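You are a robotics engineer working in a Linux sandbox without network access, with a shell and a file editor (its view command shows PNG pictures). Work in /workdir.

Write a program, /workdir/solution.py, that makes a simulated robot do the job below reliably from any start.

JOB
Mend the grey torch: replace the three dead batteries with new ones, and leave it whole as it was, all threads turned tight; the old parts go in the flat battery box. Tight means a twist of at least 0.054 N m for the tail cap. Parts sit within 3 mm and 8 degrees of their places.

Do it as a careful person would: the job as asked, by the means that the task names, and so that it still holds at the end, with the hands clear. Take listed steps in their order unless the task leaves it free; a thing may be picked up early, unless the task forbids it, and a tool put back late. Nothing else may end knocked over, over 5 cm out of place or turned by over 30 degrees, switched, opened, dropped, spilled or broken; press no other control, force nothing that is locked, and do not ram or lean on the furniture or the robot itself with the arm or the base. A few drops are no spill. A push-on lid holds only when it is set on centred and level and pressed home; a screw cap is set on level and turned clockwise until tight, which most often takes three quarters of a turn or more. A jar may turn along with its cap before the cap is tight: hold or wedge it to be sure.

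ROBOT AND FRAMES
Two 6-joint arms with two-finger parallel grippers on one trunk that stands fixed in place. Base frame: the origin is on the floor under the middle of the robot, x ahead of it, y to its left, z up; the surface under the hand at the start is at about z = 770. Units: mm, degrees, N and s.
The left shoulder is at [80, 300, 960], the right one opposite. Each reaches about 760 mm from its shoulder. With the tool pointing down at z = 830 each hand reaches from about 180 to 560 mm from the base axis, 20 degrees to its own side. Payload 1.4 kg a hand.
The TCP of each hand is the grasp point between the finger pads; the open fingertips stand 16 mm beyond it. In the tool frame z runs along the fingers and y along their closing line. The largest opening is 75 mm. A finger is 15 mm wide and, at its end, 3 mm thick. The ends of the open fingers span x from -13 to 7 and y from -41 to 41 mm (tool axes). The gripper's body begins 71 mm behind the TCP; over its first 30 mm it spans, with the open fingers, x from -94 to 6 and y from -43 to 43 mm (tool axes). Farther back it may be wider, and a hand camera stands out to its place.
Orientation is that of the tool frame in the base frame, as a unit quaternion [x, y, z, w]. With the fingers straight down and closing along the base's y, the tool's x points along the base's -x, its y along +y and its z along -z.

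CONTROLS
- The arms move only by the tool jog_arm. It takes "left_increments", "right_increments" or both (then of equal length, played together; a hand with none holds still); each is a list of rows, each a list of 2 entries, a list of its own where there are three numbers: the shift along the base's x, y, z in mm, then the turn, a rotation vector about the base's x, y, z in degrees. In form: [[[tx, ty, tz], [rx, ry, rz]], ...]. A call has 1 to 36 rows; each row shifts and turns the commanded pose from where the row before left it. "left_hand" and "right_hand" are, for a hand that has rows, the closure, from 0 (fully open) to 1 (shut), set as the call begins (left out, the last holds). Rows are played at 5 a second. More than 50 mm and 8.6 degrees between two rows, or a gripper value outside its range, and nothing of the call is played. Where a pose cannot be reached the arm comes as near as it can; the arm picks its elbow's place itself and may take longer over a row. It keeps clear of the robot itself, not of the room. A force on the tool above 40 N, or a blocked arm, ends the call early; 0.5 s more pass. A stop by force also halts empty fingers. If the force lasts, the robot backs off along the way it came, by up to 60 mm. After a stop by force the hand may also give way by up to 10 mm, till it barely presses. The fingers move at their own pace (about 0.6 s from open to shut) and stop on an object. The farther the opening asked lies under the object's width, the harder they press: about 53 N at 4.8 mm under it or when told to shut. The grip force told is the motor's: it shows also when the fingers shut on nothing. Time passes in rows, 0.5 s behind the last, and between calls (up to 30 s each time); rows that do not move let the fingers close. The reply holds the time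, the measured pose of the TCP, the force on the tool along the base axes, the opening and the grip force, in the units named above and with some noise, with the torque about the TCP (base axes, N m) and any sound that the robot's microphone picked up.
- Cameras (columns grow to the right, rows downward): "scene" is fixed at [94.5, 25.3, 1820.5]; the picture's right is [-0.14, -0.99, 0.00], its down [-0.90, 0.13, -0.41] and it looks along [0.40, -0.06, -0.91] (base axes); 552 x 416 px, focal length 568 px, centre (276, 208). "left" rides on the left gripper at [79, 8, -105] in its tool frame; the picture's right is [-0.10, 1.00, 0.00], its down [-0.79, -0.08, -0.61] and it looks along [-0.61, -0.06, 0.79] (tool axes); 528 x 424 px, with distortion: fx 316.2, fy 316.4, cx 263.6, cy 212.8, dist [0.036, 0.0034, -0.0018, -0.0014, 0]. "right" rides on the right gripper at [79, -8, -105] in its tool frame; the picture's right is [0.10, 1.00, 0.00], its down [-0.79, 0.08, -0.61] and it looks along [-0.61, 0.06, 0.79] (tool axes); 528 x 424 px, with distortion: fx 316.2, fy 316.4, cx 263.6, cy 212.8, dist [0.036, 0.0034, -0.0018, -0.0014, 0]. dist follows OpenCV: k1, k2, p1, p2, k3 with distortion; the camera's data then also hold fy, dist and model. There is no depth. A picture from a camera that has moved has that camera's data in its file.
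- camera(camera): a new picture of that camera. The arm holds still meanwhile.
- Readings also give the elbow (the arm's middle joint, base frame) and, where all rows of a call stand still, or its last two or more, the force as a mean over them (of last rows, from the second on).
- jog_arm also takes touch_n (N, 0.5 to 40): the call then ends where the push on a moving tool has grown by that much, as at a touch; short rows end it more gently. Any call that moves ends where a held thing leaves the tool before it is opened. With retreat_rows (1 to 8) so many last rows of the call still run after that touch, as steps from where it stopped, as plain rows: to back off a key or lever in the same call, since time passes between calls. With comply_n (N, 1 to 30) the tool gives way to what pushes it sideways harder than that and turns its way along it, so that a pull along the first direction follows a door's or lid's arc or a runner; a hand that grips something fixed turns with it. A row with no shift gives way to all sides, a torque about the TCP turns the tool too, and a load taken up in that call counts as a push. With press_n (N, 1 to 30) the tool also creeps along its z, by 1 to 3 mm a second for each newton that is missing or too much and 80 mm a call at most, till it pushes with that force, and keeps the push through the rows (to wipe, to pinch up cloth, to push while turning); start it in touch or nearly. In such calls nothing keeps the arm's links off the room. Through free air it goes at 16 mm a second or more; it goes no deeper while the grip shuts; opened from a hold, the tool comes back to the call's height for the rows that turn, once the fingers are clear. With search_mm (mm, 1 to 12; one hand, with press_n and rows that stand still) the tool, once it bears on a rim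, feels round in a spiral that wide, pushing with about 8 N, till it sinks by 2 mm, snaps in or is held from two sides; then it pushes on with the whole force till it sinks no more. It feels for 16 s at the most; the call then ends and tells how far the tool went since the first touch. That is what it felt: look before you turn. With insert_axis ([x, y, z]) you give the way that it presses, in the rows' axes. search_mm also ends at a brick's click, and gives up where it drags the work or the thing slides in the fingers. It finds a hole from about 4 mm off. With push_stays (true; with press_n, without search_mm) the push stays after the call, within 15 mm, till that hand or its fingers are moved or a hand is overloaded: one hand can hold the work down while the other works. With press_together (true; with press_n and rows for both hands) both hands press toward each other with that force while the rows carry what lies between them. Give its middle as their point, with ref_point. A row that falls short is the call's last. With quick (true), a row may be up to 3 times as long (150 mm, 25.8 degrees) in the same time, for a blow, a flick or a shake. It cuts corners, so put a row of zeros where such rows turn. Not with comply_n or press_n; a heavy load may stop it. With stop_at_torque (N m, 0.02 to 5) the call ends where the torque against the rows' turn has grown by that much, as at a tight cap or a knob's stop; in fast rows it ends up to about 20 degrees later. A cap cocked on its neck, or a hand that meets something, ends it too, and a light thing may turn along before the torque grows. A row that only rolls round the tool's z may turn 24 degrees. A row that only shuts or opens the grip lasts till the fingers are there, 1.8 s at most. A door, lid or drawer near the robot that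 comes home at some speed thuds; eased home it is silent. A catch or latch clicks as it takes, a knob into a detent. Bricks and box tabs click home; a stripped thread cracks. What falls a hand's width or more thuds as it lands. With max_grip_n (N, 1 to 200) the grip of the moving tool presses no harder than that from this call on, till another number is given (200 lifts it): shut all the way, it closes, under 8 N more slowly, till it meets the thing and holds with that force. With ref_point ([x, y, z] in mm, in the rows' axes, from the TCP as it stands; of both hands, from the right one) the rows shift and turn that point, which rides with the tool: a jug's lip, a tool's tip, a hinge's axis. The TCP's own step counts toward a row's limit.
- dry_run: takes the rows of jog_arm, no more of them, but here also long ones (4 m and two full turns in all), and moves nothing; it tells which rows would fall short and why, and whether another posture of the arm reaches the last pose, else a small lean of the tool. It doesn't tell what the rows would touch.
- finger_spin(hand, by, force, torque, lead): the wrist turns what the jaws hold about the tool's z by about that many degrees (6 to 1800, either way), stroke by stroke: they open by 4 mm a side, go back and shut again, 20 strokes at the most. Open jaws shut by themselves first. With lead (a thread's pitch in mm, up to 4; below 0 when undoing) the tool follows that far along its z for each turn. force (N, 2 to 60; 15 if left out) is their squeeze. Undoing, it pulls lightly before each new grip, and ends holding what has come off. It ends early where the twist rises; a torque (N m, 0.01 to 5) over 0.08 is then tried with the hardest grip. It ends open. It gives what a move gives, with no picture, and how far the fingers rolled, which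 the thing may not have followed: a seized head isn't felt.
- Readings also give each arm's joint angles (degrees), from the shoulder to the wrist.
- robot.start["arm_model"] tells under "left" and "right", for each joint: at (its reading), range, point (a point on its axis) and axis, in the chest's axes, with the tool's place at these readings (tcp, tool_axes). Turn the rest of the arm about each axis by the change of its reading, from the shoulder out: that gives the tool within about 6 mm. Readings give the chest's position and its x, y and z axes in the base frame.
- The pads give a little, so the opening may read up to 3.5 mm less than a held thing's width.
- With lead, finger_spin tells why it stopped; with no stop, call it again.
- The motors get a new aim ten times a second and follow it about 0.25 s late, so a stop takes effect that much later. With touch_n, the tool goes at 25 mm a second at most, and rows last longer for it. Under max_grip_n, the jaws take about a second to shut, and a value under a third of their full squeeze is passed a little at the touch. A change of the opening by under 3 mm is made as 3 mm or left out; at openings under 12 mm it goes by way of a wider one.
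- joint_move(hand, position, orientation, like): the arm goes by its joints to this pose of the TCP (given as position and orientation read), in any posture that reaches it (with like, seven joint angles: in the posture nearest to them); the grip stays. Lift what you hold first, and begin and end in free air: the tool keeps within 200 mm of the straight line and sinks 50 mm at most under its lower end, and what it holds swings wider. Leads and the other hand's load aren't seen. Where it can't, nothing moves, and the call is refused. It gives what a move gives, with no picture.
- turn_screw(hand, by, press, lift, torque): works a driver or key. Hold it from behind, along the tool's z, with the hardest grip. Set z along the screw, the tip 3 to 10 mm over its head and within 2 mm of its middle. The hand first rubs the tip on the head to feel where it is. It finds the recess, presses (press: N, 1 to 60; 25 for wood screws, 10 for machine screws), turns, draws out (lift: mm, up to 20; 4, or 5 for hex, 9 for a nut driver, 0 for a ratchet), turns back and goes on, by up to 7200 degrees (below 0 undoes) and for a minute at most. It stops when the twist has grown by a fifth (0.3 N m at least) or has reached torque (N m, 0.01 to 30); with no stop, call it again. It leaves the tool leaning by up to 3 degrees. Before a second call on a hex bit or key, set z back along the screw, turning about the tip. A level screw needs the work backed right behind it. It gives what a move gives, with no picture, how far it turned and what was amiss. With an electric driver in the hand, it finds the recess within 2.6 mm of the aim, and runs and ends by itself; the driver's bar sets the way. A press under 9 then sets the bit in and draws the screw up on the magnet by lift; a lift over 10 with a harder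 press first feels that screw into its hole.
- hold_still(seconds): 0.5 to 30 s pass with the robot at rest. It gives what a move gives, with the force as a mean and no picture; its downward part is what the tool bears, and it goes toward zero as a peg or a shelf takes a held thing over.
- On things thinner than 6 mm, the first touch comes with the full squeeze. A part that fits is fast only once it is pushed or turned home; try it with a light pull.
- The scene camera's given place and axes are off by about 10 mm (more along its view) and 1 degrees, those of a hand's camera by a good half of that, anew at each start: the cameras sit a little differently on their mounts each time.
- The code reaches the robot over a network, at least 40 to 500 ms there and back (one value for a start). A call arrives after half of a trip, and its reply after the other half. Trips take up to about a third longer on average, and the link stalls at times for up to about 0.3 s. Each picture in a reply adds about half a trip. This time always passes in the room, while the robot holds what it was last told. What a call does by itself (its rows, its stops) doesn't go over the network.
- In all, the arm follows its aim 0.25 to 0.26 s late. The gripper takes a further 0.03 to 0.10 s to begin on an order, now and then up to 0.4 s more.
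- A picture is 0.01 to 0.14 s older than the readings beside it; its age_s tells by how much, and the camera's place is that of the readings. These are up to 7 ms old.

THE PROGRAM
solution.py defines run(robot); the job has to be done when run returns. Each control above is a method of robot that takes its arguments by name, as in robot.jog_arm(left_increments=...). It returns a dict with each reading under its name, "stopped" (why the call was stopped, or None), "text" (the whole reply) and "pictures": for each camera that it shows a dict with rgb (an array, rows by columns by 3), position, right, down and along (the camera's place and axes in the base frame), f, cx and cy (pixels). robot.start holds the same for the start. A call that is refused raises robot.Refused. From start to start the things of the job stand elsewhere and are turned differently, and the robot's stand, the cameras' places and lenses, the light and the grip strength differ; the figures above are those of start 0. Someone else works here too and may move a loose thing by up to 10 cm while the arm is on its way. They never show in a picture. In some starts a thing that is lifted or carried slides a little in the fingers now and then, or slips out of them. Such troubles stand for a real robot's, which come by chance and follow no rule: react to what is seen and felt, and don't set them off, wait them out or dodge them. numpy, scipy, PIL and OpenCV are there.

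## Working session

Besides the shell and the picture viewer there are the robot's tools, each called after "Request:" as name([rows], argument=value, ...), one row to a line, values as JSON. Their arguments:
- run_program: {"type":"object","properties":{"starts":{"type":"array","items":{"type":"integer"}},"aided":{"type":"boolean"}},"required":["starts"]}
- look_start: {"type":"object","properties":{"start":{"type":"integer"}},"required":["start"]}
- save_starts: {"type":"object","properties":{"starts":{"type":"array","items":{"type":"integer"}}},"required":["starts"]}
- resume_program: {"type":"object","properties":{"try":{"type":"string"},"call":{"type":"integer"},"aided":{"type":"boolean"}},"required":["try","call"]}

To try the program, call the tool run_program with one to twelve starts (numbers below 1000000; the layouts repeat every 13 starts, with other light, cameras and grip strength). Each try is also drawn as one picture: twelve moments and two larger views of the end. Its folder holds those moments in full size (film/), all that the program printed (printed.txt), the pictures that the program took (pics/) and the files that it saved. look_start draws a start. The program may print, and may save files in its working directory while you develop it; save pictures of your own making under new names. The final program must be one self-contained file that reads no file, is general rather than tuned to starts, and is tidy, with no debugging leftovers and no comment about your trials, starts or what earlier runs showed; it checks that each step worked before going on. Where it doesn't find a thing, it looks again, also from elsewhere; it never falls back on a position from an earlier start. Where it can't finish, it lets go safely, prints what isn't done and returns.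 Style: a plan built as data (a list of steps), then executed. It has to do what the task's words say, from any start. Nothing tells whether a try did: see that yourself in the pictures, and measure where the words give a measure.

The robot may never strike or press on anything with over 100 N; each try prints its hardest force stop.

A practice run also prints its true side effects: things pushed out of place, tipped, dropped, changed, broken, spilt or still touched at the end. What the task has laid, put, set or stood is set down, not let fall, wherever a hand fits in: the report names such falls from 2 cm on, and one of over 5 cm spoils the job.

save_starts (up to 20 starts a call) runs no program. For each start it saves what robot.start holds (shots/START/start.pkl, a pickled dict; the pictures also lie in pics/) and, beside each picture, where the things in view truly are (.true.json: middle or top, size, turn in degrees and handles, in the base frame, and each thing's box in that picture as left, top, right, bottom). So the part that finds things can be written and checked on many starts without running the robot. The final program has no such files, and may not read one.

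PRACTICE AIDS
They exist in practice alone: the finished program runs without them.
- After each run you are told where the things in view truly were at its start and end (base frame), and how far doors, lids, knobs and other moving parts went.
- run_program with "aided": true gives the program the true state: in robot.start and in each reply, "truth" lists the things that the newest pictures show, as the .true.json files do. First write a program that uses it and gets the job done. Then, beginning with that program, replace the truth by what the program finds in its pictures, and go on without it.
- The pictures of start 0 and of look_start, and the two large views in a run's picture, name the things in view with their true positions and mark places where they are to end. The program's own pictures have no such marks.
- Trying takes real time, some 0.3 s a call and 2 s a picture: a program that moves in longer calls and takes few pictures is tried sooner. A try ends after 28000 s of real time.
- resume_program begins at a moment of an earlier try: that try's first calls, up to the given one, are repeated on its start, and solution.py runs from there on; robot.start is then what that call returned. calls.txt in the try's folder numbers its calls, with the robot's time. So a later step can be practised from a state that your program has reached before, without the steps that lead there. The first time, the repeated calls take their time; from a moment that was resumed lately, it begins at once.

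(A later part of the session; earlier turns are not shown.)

```bash
cd /workdir; cat src/10_geometry.py src/20_arm.py src/30_view.py
```

```text
"""Replace the three cells of the grey torch.

Units are mm, degrees and N. A pose is a 4 x 4 matrix in the base frame unless it is
said otherwise; most helpers also take stacks of them. The job is the list of steps made by make_plan(), near the end.
"""
import itertools
from contextlib import suppress
from functools import partial

import cv2
import numpy as np
import scipy.sparse as sparse
from scipy.ndimage import gaussian_filter1d
from scipy.optimize import least_squares, minimize
from scipy.spatial.transform import Rotation

TABLE_Z = 770.0
EX, EY, EZ = np.eye(3)


class Trouble(Exception):
    """A step did not work out."""


class Lost(Trouble):
    """A thing is not where it should be."""

    def __init__(self, thing):
        super().__init__(f"the {thing.name} is not where it should be")
        self.thing = thing


class OutOfReach(Trouble):
    """No posture serves."""


# ---------------------------------------------------------------- geometry

def norm(v):
    return np.linalg.norm(v, axis=-1)


def unit(v):
    v = np.asarray(v, float)
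    return v / (norm(v)[..., None] + 1e-12)


def turn(vector):
    """Rotation matrix of a rotation vector."""
    vector = np.asarray(vector, float)
    return Rotation.from_rotvec(vector.reshape(-1, 3), True).as_matrix().reshape(*vector.shape, 3)


def angle(a, b):
    return np.degrees(np.arccos(np.clip((unit(a) * unit(b)).sum(-1), -1, 1)))


def heading(azimuth, elevation=0.0):
    az, el = np.radians(np.broadcast_arrays(azimuth, elevation))
    return np.stack([np.cos(az) * np.cos(el), np.sin(az) * np.cos(el), np.sin(el)], -1)


def azimuth(v):
    return np.degrees(np.arctan2(v[..., 1], v[..., 0]))


def wrap(degrees, period=360):
    return (degrees + period / 2) % period - period / 2


def pose(place=(0, 0, 0), axes=np.eye(3)):
    many = np.broadcast_shapes(np.shape(place)[:-1], np.shape(axes)[:-2])
    result = np.tile(np.eye(4), many + (1, 1))
    result[..., :3, :3], result[..., :3, 3] = axes, place
    return result


def frame(place, z, x):
    """Pose with the given z axis, and its x axis as near to x as may be."""
    z, y = np.broadcast_arrays(unit(z), unit(np.cross(z, x)))
    return pose(place, np.stack([np.cross(y, z), y, z], -1))


def spin(vector):
    return pose(axes=turn(vector))


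def inv(a):
    return np.linalg.inv(a)


def carry(a, points):
    """Points given in the frame a, expressed in the frame that a is given in."""
    if a.ndim == 2:
        return np.asarray(points, float) @ a[:3, :3].T + a[:3, 3]
    if np.ndim(points) == 1:
        return a[..., :3, :3] @ points + a[..., :3, 3]
    return points @ a[..., :3, :3].swapaxes(-1, -2) + a[..., None, :3, 3]


def back(a, distance):
    """A pose drawn back along its own z."""
    return a @ pose(np.multiply.outer(distance, -EZ))


def gap(a, b):
    """Shift and rotation vector that lead from pose b to pose a."""
    rotation = Rotation.from_matrix(a[:3, :3] @ b[:3, :3].T)
    return np.r_[a[:3, 3] - b[:3, 3], rotation.as_rotvec(degrees=True)]


def moved(a, step):
    """Pose a after a shift, or a shift and a rotation vector."""
    step = np.r_[step, 0, 0, 0]
    return pose(a[:3, 3] + step[:3], turn(step[3:6]) @ a[:3, :3])


def grid(*ranges):
    return np.array(list(itertools.product(*ranges)), float)


def place_balls(a, balls):
    """Like carry, for balls given as x, y, z and radius."""
    centres = carry(a, balls[:, :3])
    return np.concatenate([centres, balls[:, 3:] + 0 * centres[..., :1]], -1)


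def ball_gap(some, others):
    """The least distance between two sets of balls."""
    a, b = some[..., :3], others[..., :3].swapaxes(-1, -2)
    squares = (a * a).sum(-1, keepdims=True) + (b * b).sum(-2, keepdims=True) - 2 * a @ b
    return (np.sqrt(np.abs(squares)) - some[..., 3:] - others[..., None, :, 3]).min((-1, -2))


# ---------------------------------------------------------------- the arms

JOINTS = [0, 1, 3, 4, 5, 6]                                # the third entry is no real joint
BAND = np.array([0.22, 0.2, 0.32, 0.42, 0.52, 0.5])         # lead that overcomes friction,
DRAG = np.array([0, 0.085, 0.09, 0.45, 0.3, 0])             # and more of it per N m of weight
WRIST = np.array([0, 0, 0, 1, 1, 1])
SUBSETS = grid(*[(0, 1)] * 6)[1:]
BACKLASH = np.array([0.165, 0.05, 0.02, 0.02, 0.06, 0.05])
FLEX = np.array([0, 0.043, 0.033, 0.29, 0.89, 0])          # degrees per N m of weight
STIFFNESS = np.radians([80, 80, 80, 10, 10, 10])           # N m per degree
TIP = 16.0                                                 # from the TCP to the fingertips
WRIST_CENTRE = np.array([-44.0, 0, -166.2])                 # in the tool frame
STILL = [[0.0, 0.0, 0.0], [0.0, 0.0, 0.0]]
# Balls (x, y, z, radius) in the tool frame that fill the hand, and one finger at no opening.
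HAND_BALLS = np.vstack([grid([-76, -44, -12], [-26, 26], [-89], [23]),
                        grid([-88, 0], [-38, 0, 38], [-77], [10]),
                        [[-44, 0, -125, 38], [-44, 0, -166, 45], [86, 0, -114, 38],
                         [35, 0, -115, 22]]])
FINGER_BALLS = np.array([[2, 1.5, 12.5, 3.5], [-5, 1.5, 12.5, 3.5], [2, 2.5, 3, 4], [-12, 2.5, 3, 4],
                         [1, 3.5, -8, 5], [-21, 3, -8, 5], [-1, 5, -21, 7], [-31, 4, -21, 7],
                         [-3, 9, -39, 11], [-43, 7, -39, 10], [-6, 12, -58, 14], [-58, 9, -58, 12]])


class Arm:
    """Kinematics, calibration and friction-aware motion of one arm."""

    def __init__(self, call, start, side):
        self.call, self.side, self.other = call, side, None
        self.sign = 1 if side == "left" else -1
        model, chest = start["arm_model"][side], np.array(start["chest position"])
        self.zero = np.array(model["at"])[JOINTS]
        self.limits = np.array(model["range"])[JOINTS].T
        self.pivots = np.array(model["point"])[JOINTS] + chest
        self.axes = unit(np.array(model["axis"])[JOINTS])
        self.twists = np.zeros((6, 4, 4))
        self.twists[:, :3, :3] = np.cross(np.eye(3), self.axes[:, None])
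        self.twists[:, :3, 3] = np.cross(self.pivots, self.axes)
        self.tool = frame(model["tcp"] + chest, model["tool_axes"][2], model["tool_axes"][0])
        self.base = np.eye(4)              # from the readings' frame to the true one
        self.offset = np.zeros(6)          # true joint angles less the read ones
        self.roughness = np.ones(6)        # the friction band's width, against the usual one
        self.bias = np.zeros(6)            # the middle of that band
        self.lash = np.zeros(6)            # the side on which the gears bear, -1 to 1
        self.q = np.array(start[side + "_joint angles"])[JOINTS]
        self.read(start)
        self.command = self.first_q = self.q
        self.read_mount = inv(self.forward(self.q)) @ camera_pose(start["pictures"][side])
        self.mount = self.read_mount
        self.ground = np.zeros(3, np.float32)      # the table top's tone in this camera
        self.load, self.held_width = None, 0       # the thing in the fingers, and their opening

    # -- kinematics

    def links(self, q):
        """How each link has moved from the model's pose; q may hold many postures."""
        change = np.radians(np.asarray(q) - self.zero)[..., None, None]
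        links = (np.eye(4) + np.sin(change) * self.twists
                 + (1 - np.cos(change)) * (self.twists @ self.twists))
        total = self.base
        for joint in range(6):
            total = links[..., joint, :, :] = total @ links[..., joint, :, :]
        return links

    def forward(self, q):
        return self.links(q)[..., 5, :, :] @ self.tool

    def skeleton(self, q):
        """The tool's pose, and each joint's pivot and axis."""
        links = self.links(q)
        pivots, axes = (np.einsum("...nij,nj->...ni", links[..., :3, :3], vectors)
                        for vectors in (self.pivots, self.axes))
        return links[..., 5, :, :] @ self.tool, pivots + links[..., :3, 3], axes

    def jacobian(self, q):
        tool, pivots, axes = self.skeleton(q)
        return tool, np.vstack([np.radians(np.cross(axes, tool[:3, 3] - pivots)).T, axes.T])

    def weight(self, q):
        """Rough torque of the arm's own weight on each joint."""
        tool, pivots, axes = self.skeleton(q)
        centres = np.vstack([(pivots[:-1] + pivots[1:]) / 2, carry(tool, [-44, 0, -100])])
        loads = -np.array([0, 15, 10, 4.4, 3.9, 6.9])[:, None] * EZ / 1000
        return np.array([np.cross(centres[j:] - pivots[j], loads[j:]).sum(0) @ axes[j]
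                         for j in range(6)])

    def adjust(self, offset, seat):
        """Take joint offsets and the base's misplacement. The readings are zeroed on the
        TCP in the first pose, so there the wrist's offsets only turn the tool."""
        self.offset, self.base = offset.copy(), np.eye(4)
        wrist = gap(self.forward(self.first_q), self.forward(self.first_q + offset * WRIST))
        foot = pose(self.pivots[0])
        self.base = moved(moved(foot, wrist[:3]), seat) @ inv(foot)

    def error(self, q, lash):
        return self.offset + FLEX * self.weight(q) - BACKLASH * lash

    @property
    def at(self):
        """The true pose of the tool."""
        return self.forward(self.true_q)

    @property
    def true_q(self):
        return self.q + self.error(self.q, self.lash)

    def rough_inverse(self, goal):
        """Closed form for a yaw joint, three pitch joints and two wrist axes that meet.
        Places in the arm's plane are complex numbers: height + i * radius."""
        tool, pivots, _ = self.skeleton(np.zeros(6))
        tool, goal = inv(self.base) @ tool, inv(self.base) @ goal
        pivots = np.vstack([carry(inv(self.base), pivots[:4]), carry(tool, WRIST_CENTRE)])
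        shoulder, upper, fore, last = np.diff(pivots[:, 2] + 1j * pivots[:, 0])
        x, y, z = np.moveaxis(carry(goal, WRIST_CENTRE) - pivots[0], -1, 0)
        yaw = np.arctan2(y, x)
        r = turn(np.degrees(-yaw)[..., None] * EZ) @ goal[..., :3, :3] @ tool[:3, :3].T
        pitch = np.arctan2(-self.sign * r[..., 0, 1], -self.sign * r[..., 2, 1])
        roll = np.arctan2(-self.sign * r[..., 1, 0], self.sign * r[..., 1, 2])
        span = z + 1j * np.hypot(x, y) - shoulder - last * np.exp(1j * pitch)
        bend = (abs(span) ** 2 - abs(upper) ** 2 - abs(fore) ** 2) / abs(2 * upper * fore)
        elbow = np.where(abs(bend) < 1, np.arccos(np.clip(bend, -1, 1)), 1 - bend)
        elbow = elbow - np.angle(fore / upper)
        lift = np.angle(span / (upper + fore * np.exp(1j * elbow)))
        return wrap(np.degrees(np.stack([-self.sign * yaw, lift, elbow, pitch - lift - elbow,
                                         np.arccos(np.clip(r[..., 1, 1], -1, 1)), roll], -1)))

    def inverse(self, goal):
        """The joint angles that give a pose, or each of many."""
        q = self.rough_inverse(goal)
        return q + np.clip(q - self.rough_inverse(self.forward(q)), -1, 1)

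    def margin(self, q):
        """How far the nearest joint is from its end, or the elbow from being stretched."""
        read = q - self.offset
        return np.minimum(np.minimum(read - self.limits[0], self.limits[1] - read).min(-1),
                          q[..., 2] - 25)

    def solve(self, goal):
        q = self.inverse(goal)
        if np.min(self.margin(q)) < -3:
            raise Trouble(f"the {self.side} hand cannot reach that far")
        return q

    def balls(self, q, width, load):
        """Balls that fill the arm and hand, and those of the fingers with their load."""
        tool, pivots, axes = self.skeleton(q)
        forearm = np.insert(np.linspace(pivots[..., 2, :], pivots[..., 3, :], 6, axis=-2), 3, 42, -1)
        motor = np.insert(pivots[..., 4:5, :] + 25 * self.sign * axes[..., 4:5, :], 3, 38, -1)
        finger = FINGER_BALLS + [0, width / 2, 0, 0]
        tips = np.vstack([finger, finger * [1, -1, 1, 1]])
        if load is not None:
            tips = np.vstack([tips, place_balls(load.grip, load.shape.balls)])
        return (np.concatenate([forearm, motor, place_balls(tool, HAND_BALLS)], -2),
                place_balls(tool, tips))

    # -- readings and motion

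    def read(self, reply):
        """Take in a reply; the finer position reading sharpens the joint angles."""
        q = np.array(reply[self.side + "_joint angles"])[JOINTS]
        tool, jacobian = self.jacobian(q)
        shift, miss = jacobian[:3], carry(self.base, reply[self.side + "_position"]) - tool[:3, 3]
        q = q + shift.T @ np.linalg.solve(shift @ shift.T + 4 * np.eye(3), miss)
        self.lash = np.clip(self.lash + (q - self.q) / np.maximum(BACKLASH, 0.1), -1, 1)
        self.q = q
        self.width = reply[self.side + "_grip_width"]
        self.force = np.array(reply[self.side + "_wrist_force"])
        self.moment = np.array(reply[self.side + "_moment"])

    def rows(self, commands):
        """The rows that lead through joint commands."""
        rows, last = [], self.forward(self.command)
        for command in commands:
            self.command = np.clip(command, self.limits[0] + 1, self.limits[1] - 1)
            tool = self.forward(self.command)
            step, last = gap(tool, last), tool
            parts = int(max(norm(step[:3]) / 45, norm(step[3:]) / 8.4)) + 1
            rows += [(step.reshape(2, 3) @ self.base[:3, :3] / parts).tolist()] * parts
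        return rows

    def play(self, commands, rest=1, others=(), **options):
        """Run through joint commands; others are commands for the other arm meanwhile."""
        rows = {self: self.rows(commands)}
        if len(others):
            rows[self.other] = self.other.rows(others)
        count = max(map(len, rows.values())) + rest
        for first in range(0, count, 36):
            for arm in rows:
                padded = rows[arm] + [STILL] * (count - len(rows[arm]))
                options[arm.side + "_increments"] = padded[first:first + 36]
            reply = self.call("jog_arm", **options)
            if reply["stopped"] or "out of reach" in reply["text"]:
                for arm in rows:
                    arm.command = arm.q
                raise Trouble(reply["stopped"] or f"the {self.side} hand fell short")
        for arm in self, self.other:
            if arm.load is not None and arm.width < arm.held_width - 5:
                raise Trouble(f"the {arm.load.name} has slipped")

    def strain(self, q, force, point):
        """The lead of the joints' commands with which the tool exerts a force at a point."""
        tool, jacobian = self.jacobian(q)
        moment = np.cross(point - tool[:3, 3], force) / 1000
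        return jacobian.T @ np.r_[np.degrees(force) / 1000, moment] / STIFFNESS

    def band(self, q):
        return self.roughness * (BAND + DRAG * np.abs(self.weight(q)))

    def leading(self, path):
        """Commands for a run through true joint angles: each joint is led by its friction."""
        commands, last, lean = [], self.true_q, np.zeros(6)
        for q in path:
            band = self.band(q)
            lean = np.clip(lean + 4 * (q - last) / band, -1, 1)
            self.bias = self.bias * np.exp(-norm(q - last) / 100)
            commands.append(q - self.error(q, self.lash) + self.bias + band * lean)
            last = q
        return commands

    def follow(self, path, rest=1):
        self.play(self.leading(path), rest)

    def learn(self, before):
        """Correct the friction band from how the joints have come to rest in free air."""
        lag, motion, band = self.command - self.q - self.bias, self.q - before, self.band(self.q)
        slid = np.abs(motion) > 0.12
        way = np.sign(np.where(slid, motion, lag))
        surprise = (lag - way * band) * np.where(slid, lag * way > 0, np.abs(lag) > band)
        self.bias = np.clip(self.bias + 0.45 * surprise, -1.5, 1.5)
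        self.roughness = np.clip(self.roughness + 0.08 * way * surprise / band, 0.6, 1.6)

    def line(self, goals, pace=25.0):
        """True joint angles along the straight ways from pose to pose, pace mm apart."""
        tools = [self.at]
        for goal in goals:
            start, step = tools[-1], gap(goal, tools[-1])
            count = int(max(norm(step[:3]) / pace, norm(step[3:]) / min(7.5, pace))) + 1
            tools += [moved(start, step * share) for share in np.arange(1, count + 1) / count]
        return list(self.solve(np.array(tools[1:])))

    def swing(self, goal_q, start=None):
        """True joint angles along the straight way in joint space."""
        q = self.true_q if start is None else start
        count = int(norm((goal_q - q) * [1.3, 1.3, 1.3, 1, 1, 1]) / 7) + 1
        return list(np.linspace(q, goal_q, count + 1)[1:])

    def settle(self, goal, within, tries=10):
        """Creep up on a pose. Joints land a little at random, so few are moved at a time."""
        slack = max(1.3, within)
        scale = np.repeat([1 / within, 1 / slack], 3)
        for count in range(tries):
            tool, jacobian = self.jacobian(self.true_q)
            miss, jacobian = gap(goal, tool) * scale, jacobian * scale[:, None]
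            if norm(miss.reshape(2, 3)).max() < 1 + (count / 8) ** 2:
                return
            used = jacobian * SUBSETS[:, None]
            steps = np.linalg.solve(used.transpose(0, 2, 1) @ used + 0.02 / slack ** 2 * np.eye(6),
                                    (miss @ used)[..., None])[..., 0] * SUBSETS
            scatter = 0.1 ** 2 * (used ** 2).sum((1, 2))
            step = steps[(norm(miss - steps @ jacobian.T) ** 2 + scatter).argmin()]
            before = self.q
            self.play([self.q + self.bias + step + np.sign(step) * (self.band(self.q) - 0.08)])
            self.learn(before)
        print("  unsettled", TAP.n, gap(goal, self.at))  #D

    def go(self, goal, within=None, pace=25.0):
        self.follow(self.line([goal], pace), rest=2)
        if within:
            self.settle(goal, within)

    def back_off(self, distance):
        """Draw the hand straight back, as far as the joints allow."""
        path = self.inverse(back(self.at, np.linspace(0, distance, distance // 8 + 2)))
        self.follow(path[np.minimum.accumulate(self.margin(path)) > -3][1:], 2)

    def jaws(self, width, force=200):
        """Open the fingers to a width, or shut them with a force. Returns the opening."""
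        self.play([], 2, max_grip_n=force, **{self.side + "_hand": 1 - width / 75})
        return self.width

    def look(self):
        picture = self.call("camera", camera=self.side)["pictures"][self.side]
        return View(picture, self)


# ---------------------------------------------------------------- pictures

# Outline of one finger in the tool frame, at no opening, as its own camera sees it.
FINGER = np.array([[-38.8, 1.48, -21.3], [-18.4, 0.1, 1.4], [-5.7, 0.16, 15.9], [4.6, 0.16, 15.7],
                   [5.3, 2.67, 16.2], [5.5, 7.54, -11.8], [5.7, 20.63, -43.5]])


def camera_pose(picture):
    return frame(picture["position"], picture["along"], picture["right"])


def sample(image, pixels):
    """Interpolated values of an image at pixels [..., (column, row)]."""
    flat = np.asarray(pixels, np.float32).reshape(-1, 2)
    padded = np.resize(flat, (len(flat) // 1024 + 1, 1024, 2))
    values = cv2.remap(image, padded, None, cv2.INTER_LINEAR, borderMode=cv2.BORDER_REPLICATE)
    return values.reshape(-1, *image.shape[2:])[:len(flat)].reshape(
        pixels.shape[:-1] + image.shape[2:])


class View:
    """A picture of a hand camera, with the true place from which it was taken."""

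    def __init__(self, picture, arm):
        self.rgb, self.side, self.width = picture["rgb"], arm.side, arm.width
        self.focal = np.array([picture["f"], picture.get("fy", picture["f"])])
        self.centre = np.array([picture["cx"], picture["cy"]])
        self.lens = np.array(picture.get("dist", np.zeros(5)), float)
        self.q = arm.inverse(arm.base @ camera_pose(picture) @ inv(arm.read_mount))
        self.lash, self.ground = arm.lash, arm.ground
        self.hands = [(each.at, each.width) for each in (arm, arm.other)]
        self.loads = [(each.load.shape, each.load.at) for each in (arm, arm.other) if each.load]
        self.locate(arm)

    @property
    def tone(self):
        return np.log(cv2.GaussianBlur(self.rgb.astype(np.float32), (0, 0), 0.7) + 8)

    def locate(self, arm):
        self.tool = arm.forward(self.q + arm.error(self.q, self.lash))
        self.camera = self.tool @ arm.mount
        self.free = np.ones(self.rgb.shape[:2], np.uint8)     # 0 where the hand itself is seen
        finger = np.vstack([FINGER, [[6, 29, -62], [6, 29, -72], [-55, 2, -40]]])
        parts = [(finger + EY * self.width / 2) * [1, side, 1] for side in (-1, 1)]
        parts.append(np.array([[6, -70, -59], [6, 70, -59], [6, 70, -85], [6, -70, -85]]))
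        for part in parts:
            cv2.fillPoly(self.free, [self.project(carry(self.tool, part)).round().astype(int)], 0)
        self.free = cv2.erode(self.free, np.ones((5, 5)), borderValue=0)

    def project(self, points, camera=None):
        local = carry(inv(self.camera if camera is None else camera), points)
        flat = np.clip(local[..., :2] / np.maximum(local[..., 2:], 1), -3, 3)
        x, y = flat[..., 0], flat[..., 1]
        k1, k2, p1, p2, k3 = self.lens
        r2 = x * x + y * y
        gain = 1 + r2 * (k1 + r2 * (k2 + r2 * k3)) + 2 * (p1 * y + p2 * x)
        return np.stack([x * gain + p2 * r2, y * gain + p1 * r2], -1) * self.focal + self.centre

    def colour(self):
        """Lightness, redness and yellowness of each pixel, against the table top's."""
        return (self.tone - self.ground) @ np.float32([[1 / 3, 1, 0], [1 / 3, -1, 1], [1 / 3, 0, -1]])

    def values(self, image, points):
        """What an image of this view holds where points of the room lie; NaN if unseen."""
        pixels = self.project(points)
        values = sample(image, pixels)
        values[sample(self.free, pixels) == 0] = np.nan
        return values

    def flatten(self, pixels):
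        """Pixels as points of the undistorted image plane."""
        flat = (np.asarray(pixels, float) - self.centre) / self.focal
        return cv2.undistortPoints(flat.reshape(-1, 1, 2), np.eye(3), self.lens).reshape(flat.shape)

    def rays(self, pixels):
        return unit(np.insert(self.flatten(pixels), 2, 1, -1) @ self.camera[:3, :3].T)

    def on_level(self, pixels, height):
        rays, eye = self.rays(pixels), self.camera[:3, 3]
        return eye + rays * (height - eye[2]) / np.minimum(rays[..., 2:], -1e-3)


def consensus(values):
    """The median over the views that see a point; NaN where none does."""
    ranked = np.sort(values, 0)
    count = np.isfinite(ranked).sum(0, keepdims=True)
    return np.take_along_axis(ranked, np.r_[(count - 1) // 2, count // 2], 0).mean(0)
```

```bash
cd /workdir; cat src/45_shapes.py src/55_things.py src/60_robot.py
```

```text
# ---------------------------------------------------------------- shapes in pictures

def in_hand(points, width):
    """Which points of the tool frame lie within the fingers or the gripper's body."""
    x, y, z = np.moveaxis(points, -1, 0)
    out = np.abs(y) - width / 2
    finger = ((z < TIP + 0.7) & (z > -71) & (x < 6.5) & (x > -75) & (x + 7 > 0.88 * (z - TIP))
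              & (out > 0) & (out < np.maximum(6.3 - 0.175 * z, 3.5 - 0.41 * z)))
    return finger | ((np.abs(z + 85) < 22) & (np.abs(x + 44) < 50) & (np.abs(y) < 45))


def pieces(points, outward, paint):
    """An edge cut into pieces of six points, each with its outward way and paint."""
    outward = np.broadcast_to(outward, points.shape)
    return [(p, o.mean(0), paint) for p, o in zip(points.reshape(-1, 6, 3), outward.reshape(-1, 6, 3))]


class Block:
    """The shape of a slightly tapering box, with its origin in the middle of its top."""
    play = 5

    def __init__(self, size, paint):
        self.size, self.paint = size, paint

    def half(self, height):
        return self.size / 2 + 0.06 * height * (1 - EZ)

    def holds(self, points):
        return (np.abs(points + self.size * EZ / 2) < self.half(points[..., 2:]) - 0.1).all(-1)

    def edges(self, _):
        result = []
        for side, height in grid(range(0, 360, 90), [0, -self.size[2]]):
            ways = heading(side) + np.linspace(-0.8, 0.8, 48)[:, None] * heading(side + 90)
            result += pieces(ways * self.half(height) + height * EZ, heading(side), self.paint)
        return result


class Shape:
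    """A thing made of rods along its z axis: (x, y, radius, lower end, upper end, paint).
    Rings (radius, height, paint) are marks on it, and fins are given by their azimuth."""

    def __init__(self, *rods, rings=(), fins=()):
        self.rods, self.rings, self.fins = rods, rings, fins
        self.play = 25 if fins else 0      # degrees about its axis that a fit has to try
        self.radius = max(rod[2] for rod in rods)
        self.low, self.high = min(rod[3] for rod in rods), max(rod[4] for rod in rods)
        inset = min(0.7 * self.radius, (self.high - self.low) / 2)
        self.balls = grid([0], [0], np.linspace(self.low + inset, self.high - inset, 4),
                          [self.radius])

    def holds(self, points):
        inside = np.zeros(points.shape[:-1], bool)
        for x, y, radius, low, high, _ in self.rods:
            inside |= ((norm(points[..., :2] - (x, y)) < radius - 0.2)
                       & (points[..., 2] > low + 0.1) & (points[..., 2] < high - 0.1))
        for fin in self.fins:
            local = points @ turn(EZ * fin) - FIN[0] / 2 * EX
            inside |= (np.abs(local) < FIN / 2 - 0.05).all(-1)
        return inside

    def edges(self, eye):
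        """Short pieces of the outline as seen from eye: points, outward ways and paint."""
        def along(low, high):
            return np.linspace(low + 0.5, high - 0.5, 6 * round((high - low) / 7))[:, None] * EZ

        result = []
        for x, y, radius, low, high, paint in self.rods:
            middle = np.array([x, y, 0])
            facing = azimuth(eye - middle)
            half = np.degrees(np.arccos(min(1, radius / norm((eye - middle)[:2]))))
            for way in heading(facing - half), heading(facing + half):
                result += pieces(middle + radius * way + along(low, high), way, paint)
            ways = heading(facing + (np.linspace(-60, 60, 18) if radius < 6 else np.r_[0:360:5]))
            for end, way in (low, -EZ), (high, EZ):
                result += pieces(middle + radius * ways + end * EZ, way, paint)
        for radius, height, paint in self.rings:
            ways = heading(np.r_[0:360:5 if radius > 6 else 10])
            result += pieces(radius * ways + height * EZ, ways, paint)
        for fin, side in itertools.product(self.fins, (-1, 1)):
            way = side * heading(fin + 90)
            result += pieces(FIN[0] * heading(fin) + FIN[1] / 2 * way + along(-22, 22), way, None)
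        return result


class Outline:
    """A shape's visible edges in one view, and how the picture looks across each of them."""

    def __init__(self, shape, where, view, reach):
        eye = carry(inv(where), view.camera[:3, 3])
        points, outward, paints = map(np.array, zip(*shape.edges(eye)))
        ends = points[:, [0, 2, 5], None]
        sight = ends + unit(eye - ends) * np.r_[0.6:25:0.6, 25:100:2][:, None]
        hidden = shape.holds(sight)
        for tool, width in view.hands:
            hidden |= in_hand(carry(inv(tool) @ where, sight), width)
        for other, place in view.loads:
            hidden |= other.holds(carry(inv(place) @ where, sight)) & (other is not shape)
        pixels = view.project(carry(where, points))
        seen = ~hidden.any((1, 2)) & (sample(view.free, pixels) > 0).all(1)
        self.view, self.points, pixels = view, carry(where, points[seen]), pixels[seen]
        normals = unit(pixels[:, -1] - pixels[:, 0])[:, ::-1] * [1, -1]
        beyond = view.project(carry(where, points[seen, 2] + outward[seen])) - pixels[:, 2]
        self.normals = normals * np.where((beyond * normals).sum(1) < 0, -1, 1)[:, None]
        steps = np.arange(-4 * reach - 4, 4 * reach + 5) / 4
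        across = pixels[:, :, None] + steps[:, None] * self.normals[:, None, None]
        colours = sample(np.exp(view.tone - view.ground), across).mean(1)
        level = gaussian_filter1d(colours.mean(2), 20)[:, 4:-4, None]
        drop = (colours[:, :-8] - colours[:, 8:]) / level
        contrast = norm(drop) / 0.2 + (paints[seen] == "olive")[:, None] * np.clip(
            drop @ [-25, 25, 0], 0, 1)
        for paint, weights in PAINTS.items():
            contrast = np.where((paints[seen] == paint)[:, None], np.maximum(drop @ weights, 0),
                                contrast)
        ridge = -gaussian_filter1d(drop.sum(2), 2, order=1) * 20
        self.scores = np.log1p(np.where((paints[seen] == "line")[:, None], np.maximum(ridge, 0),
                                        contrast))

    def slopes(self, about):
        """By how many pixels each piece moves for a step along and about the axes of a pose."""
        middles = self.points.mean(1)
        nudges = np.array([about @ moved(np.eye(4), step) @ inv(about) for step in np.eye(6) / 10])
        shifts = self.view.project(carry(nudges, middles)) - self.view.project(middles)
        return 10 * (shifts * self.normals).sum(2)


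def fit_shape(shape, guess, spread, views, about=None):
    """The pose near guess at which the shape's outline suits the views best.

    spread tells how far off the guess may be, along and about the axes of a pose. Returns
    the pose and by how much the edges there stand out."""
    def rate(steps):
        columns = np.float32(4 * (steps @ slopes + reach))
        rows = np.broadcast_to(np.arange(len(table), dtype=np.float32), columns.shape).copy()
        edges = cv2.remap(table, columns, rows, cv2.INTER_LINEAR).sum(1)
        return edges - 0.5 * norm(steps + total) ** 2

    spread, random = np.array(spread, float), np.random.default_rng(0)
    about = pose(guess[:3, 3]) if about is None else about
    where, total = guess, np.zeros(6)
    for reach, count, blurs in (48, 15000, (2.5, 1.6, 1)), (16, 0, (1.5, 1, 0.6, 0.3)):
        outlines = [Outline(shape, where, view, reach) for view in views]
        scores = np.vstack([outline.scores for outline in outlines])
        if len(scores) < 6:
            return guess, 0.0
        scores -= scores.mean(1, keepdims=True)
        slopes = np.hstack([outline.slopes(about) for outline in outlines]) * spread[:, None]
        steps = np.vstack([np.zeros((100, 6)), random.normal(size=(count, 6))])
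        for blur in blurs:
            table = np.float32(gaussian_filter1d(scores, 4 * blur))
            scatter = inv(slopes @ slopes.T / len(table) / (0.5 * blur) ** 2 + 5 / blur * np.eye(6))
            for _ in range(3):
                best = steps[np.argsort(-rate(steps))[:100]]
                tries = random.multivariate_normal(np.zeros(6), scatter, (20, 100)) + best
                steps = np.vstack([best, *tries])
        step = steps[np.argsort(-rate(steps))[:1 if count else 20]].mean(0)
        strength = rate(step[None])[0] / len(table)
        change = about @ moved(np.eye(4), step * spread) @ inv(about)
        where, about, total = change @ where, change @ about, total + step
    return where, strength


def plus_end(cell, view):
    """Above 0 if the ring that is printed near a cell's plus end lies up the pose's z axis."""
    facing = azimuth(carry(inv(cell), view.camera[:3, 3]))
    heights = np.outer([1, -1], np.arange(8, 15.5, 0.5))[..., None] + [-2.5, 0, 2.5]
    skin = 5.2 * heading(facing + np.arange(-36, 37, 6)) + heights[..., None, None] * EZ
    green = sample(view.tone[..., 1], view.project(carry(cell, skin)))
    steps = green[:, :, 1:2] - green[:, :, ::2]
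    ring = np.percentile([steps.min(2), -steps.max(2)], 20, axis=-1).max((0, 2))
    print("  ring", ring)  #D
    return ring[0] - ring[1]


PAINTS = {"red": [6.0, -3, -3], "white": [0.0, 2, 6], "on wood": [-4.5, 0, 8]}
FIN = np.array([11.5, 1.0, 49])
SLOTS = (0, 120, 240)
SEAT = 6.6
CARRIER_END = 26.2
MOUTH = 38.0                               # from the middle of the torch to its open end
SPIGOT = np.array([12.5, 0, -3.8])          # a point on the lip of the cap's threaded ring
BARREL = [(0, 0, 16, -54, -21, "olive"), (0, 0, 14.1, -21, MOUTH, "olive")]
GROOVES = [(15.3, -20.5, "line"), (14.1, -14, "line"), (14.1, 17, "line"), (14.1, 27.2, "line")]
BODY_SHAPE = Shape(*BARREL, rings=GROOVES + [(12.4, MOUTH, None)])
TORCH_SHAPE = Shape(BARREL[0], (0, 0, 14.1, -21, 52.5, "olive"),
                    rings=GROOVES + [(14.1, 37.3, "line"), (10.5, 52.5, None), (2.8, 52.5, "white")])
CAP_SHAPE = Shape((0, 0, 14.1, 0, 14.5, "olive"), (0, 0, SPIGOT[0], SPIGOT[2], 0, None),
                  rings=[(10.5, 14.5, None), (2.8, 14.5, "white")])
DEAD_SHAPE = Shape((0, 0, 5.2, -22, 21.3, "red"))
FRESH_SHAPE = Shape((0, 0, 5.2, -22, 21.3, "white"), rings=[(5.1, 21.3, None)])
RACKED_SHAPE = Shape((0, 0, 5.2, -6, 21.3, None), rings=FRESH_SHAPE.rings)
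FILLED_HOLE = Shape((0, 0, 5.2, -6, 21.3, "on wood"))


def carrier_shape(paints):
    discs = [(0, 0, 12, -CARRIER_END, -24.2, None), (0, 0, 12, 24.2, CARRIER_END, None)]
    cells = [(*SEAT * heading(slot)[:2], 5.2, -21.5, 21.5, paint)
             for slot, paint in zip(SLOTS, paints) if paint]
    return Shape(*discs, *cells, fins=[slot + 60 for slot in SLOTS])


# ---------------------------------------------------------------- the things of the job

class Thing:
    """A loose part. Its z axis points to the torch's tail, or to a cell's plus end.

    likeness tells how to spot it. It is always set down so that the arm taker can lift it
    again with the grasp usual."""

    def __init__(self, name, shape, likeness, taker, usual):
        self.name, self.shape, self.likeness = name, shape, likeness
        self.taker, self.usual = taker, usual
        self.place = None                  # its pose, while it rests
        self.holder = self.grasp = None    # the arm that holds it, and how
        self.grip = None                   # its pose in that arm's tool,
        self.sighted = None                # and the same as the other hand last saw it
        self.phases = [0]                  # turns about its axis that it may have made unseen
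        self.spills = False                # whether its z axis must never point down

    @property
    def at(self):
        return self.place if self.holder is None else self.holder.at @ self.sighted

    def seen_at(self, where):
        self.place = where
        if self.holder is not None:
            self.sighted = inv(self.holder.at) @ where

    def squared(self):
        """Its grip, centred and squared as the fingers make it."""
        axis = self.grip[:3, 2]
        axis = axis * (EY if abs(axis[1]) > 0.7 else 1 - EY)
        return frame(self.grip[:3, 3] * (1 - EY), axis, self.grip[:3, 0])

    def pass_to(self, arm):
        """Note that an arm, or none, holds it from now on."""
        self.place = self.at
        if self.holder is not None:
            self.holder.load = None
        self.holder = arm
        if arm is not None:
            arm.load, arm.held_width, self.grip = self, arm.width, inv(arm.at) @ self.place
            self.grip = self.sighted = self.squared()


class Grasp:
    """A way to hold a round thing, at any turn about its axis.

    The point of the axis at the height along lies depth beyond the TCP. At a pitch of 0 the
    axis points along the tool's x, and at 90 to the wrist; pitches holds the ranges allowed."""

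    def __init__(self, along, depth, pitches, opening, width, force, within=0.8):
        self.along, self.depth, self.pitches = along, depth, np.array(pitches, float)
        self.opening, self.width, self.force, self.within = opening, width, force, within

    def pitch(self, share):
        index, rest = np.divmod(np.minimum(share, 0.999) * len(self.pitches), 1)
        low, high = self.pitches[np.int_(index)].T
        return low + rest * (high - low)

    def grip(self, share):
        """The thing's pose in the tool; share (0 to 1) picks one of the pitches."""
        return back(frame([-0.4, 0, self.depth], heading(0, -self.pitch(share)), EY), self.along)


class EndGrasp(Grasp):
    """A grasp with a finger on each end."""

    def grip(self, share):
        return frame([-1.5, 0, self.depth], heading(self.pitch(share)), EZ)


def twirl(degrees):
    return spin(np.multiply.outer(degrees, EZ))


def placed(x, y, z, bearing, elevation):
    """A round thing's pose, given by its place and the heading of its axis."""
    place = np.stack(np.broadcast_arrays(x, y, z), -1)
    return frame(place, heading(bearing, elevation), heading(bearing + 90))


def aim(where, grip, swivel):
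    """The tool's pose for a grip on a round thing. The swivel about the thing's axis is
    counted from where the fingers point down or, at an upright thing, ahead."""
    around = frame(where[..., :3, 3], where[..., :3, 2],
                   np.where(np.abs(where[..., 2:3, 2]) > 0.95, EX, -EZ))
    return around @ twirl(swivel - azimuth(grip[..., 2, :3] + 0.2 * grip[..., 0, :3])) @ inv(grip)


def facing(grip):
    """The same grip on a round thing, but with its x axis toward the wrist."""
    return frame(grip[..., :3, 3], grip[..., :3, 2], -EZ)


def raised(a, height):
    return pose(np.multiply.outer(height, EZ)) @ a


END_OVER_END = spin(180 * EX)
BY_TAIL = Grasp(43, 0, [(40, 95)], 56, 27.5, 45, within=1)
BY_BARREL = Grasp(6, 6, [(0, 0)], 50, 27.5, 50, within=1)
BY_CAP = Grasp(3.5, TIP, [(90, 90)], 46, 27.5, 30)
BY_ENDS = EndGrasp(0, 7, [(90, 90), (-90, -90)], 72, 52.8, 45)
BY_WAIST = Grasp(7, 9, [(180, 180)], 42, 20.5, 35, within=1)
BY_TOP = Grasp(8, 13.5, [(25, 37), (143, 155)], 28, 9.4, 30)
BY_MIDDLE = Grasp(0, 14, [(0, 0), (180, 180)], 24, 9.2, 35)
ASLANT = Grasp(0, 13.5, [(18, 30), (198, 210)], 24, 9.4, 30)
FROM_SLOT = Grasp(0, 15, [(0, 0), (180, 180)], 15, 8.6, 200)
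UPRIGHT = (BY_TAIL, BY_CAP)                # the grasps for things that stand


# ---------------------------------------------------------------- the robot as a whole

HOME = np.array([-4.0, 3, 108, 69, 90, -4])
# Joint angles, the same for either arm, from which the camera sees the middle of the table.
SURVEY = [[55, 5, 80, 75, 105, -5], [0, 10, 110, 55, 45, -95], [5, -20, 85, 65, 80, -60],
          [50, 15, 100, 40, 115, -95], [45, 0, 145, -25, 105, -105], [50, -5, 130, 10, 125, 15],
          [55, 15, 100, 35, 125, 45], [50, 5, 105, 35, 115, 70], [60, 10, 90, 60, 130, 35],
          [55, 15, 90, 60, 125, 70], [40, 25, 70, 75, 100, 75], [0, 15, 75, 80, 50, 50],
          [5, 5, 135, -20, 45, 70], [0, 20, 80, 75, 55, 15]]
GAZE = frame([79, 0, -105], heading(180, 65), EX)           # a line of sight past the fingers
UNFIT = 100
FOUND = 0.3                                                # edges this strong show a thing


def shortfall(value, least, ample):
    """A cost that is nil for an ample value, and makes one under the least unfit."""
    lack = np.maximum(ample - value, 0) / (ample - least)
    return np.where(lack > 1, UNFIT + lack, 3 * lack ** 2)


def no_cost(*_):
    return 0


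class Body:
    """Both arms, and the link to the robot."""

    def __init__(self, robot):
        self.robot = robot
        self.arms = [Arm(self.call, robot.start, side) for side in ("left", "right")]
        self.left, self.right = self.arms
        self.left.other, self.right.other = self.right, self.left
        self.survey, self.room = [], None
        self.things, self.missing = [], set()      # the loose things, and those to be sought
        self.random = np.random.default_rng(0)

    def call(self, name, **options):
        reply = getattr(self.robot, name)(**options)
        if "left_position" in reply:
            for arm in self.arms:
                arm.read(reply)
        return reply

    def calibrate(self):
        """Find how the cameras sit on the hands and by how much the joints read wrong."""
        self.survey = []
        for arm in self.arms:
            arm.go(arm.forward(HOME))
            arm.go(frame([400, 320 * arm.sign, 1060], heading(0, -12), -EZ))
            views = []
            for width in (25, 75):
                arm.jaws(width)
                views.append(arm.look())
            arm.mount, misfit = fit_mount(arm, views)
            print(arm.side, "mount", gap(arm.mount, arm.read_mount), misfit)  #D
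            arm.follow(arm.swing(HOME), 0)
            for q in SURVEY:
                arm.follow(arm.swing(q), 4)
                self.survey.append(arm.look())
            arm.follow(arm.swing(HOME))
        misfit = fit_offsets(self.arms, self.survey)
        print("offsets", self.left.offset, self.right.offset, misfit)  #D

    def map_room(self):
        patch = grid(range(330, 460, 6), range(-20, 200, 6), [TABLE_Z])
        for arm in self.arms:
            views = [view for view in self.survey if view.side == arm.side]
            tones = consensus([view.values(view.tone, patch) for view in views])
            tones = tones[np.argsort(tones.sum(1))]
            arm.ground = np.median(tones[len(tones) // 6:len(tones) * 2 // 3], 0)
            for view in views:
                view.ground = arm.ground
        self.room = Room(self.survey)
```

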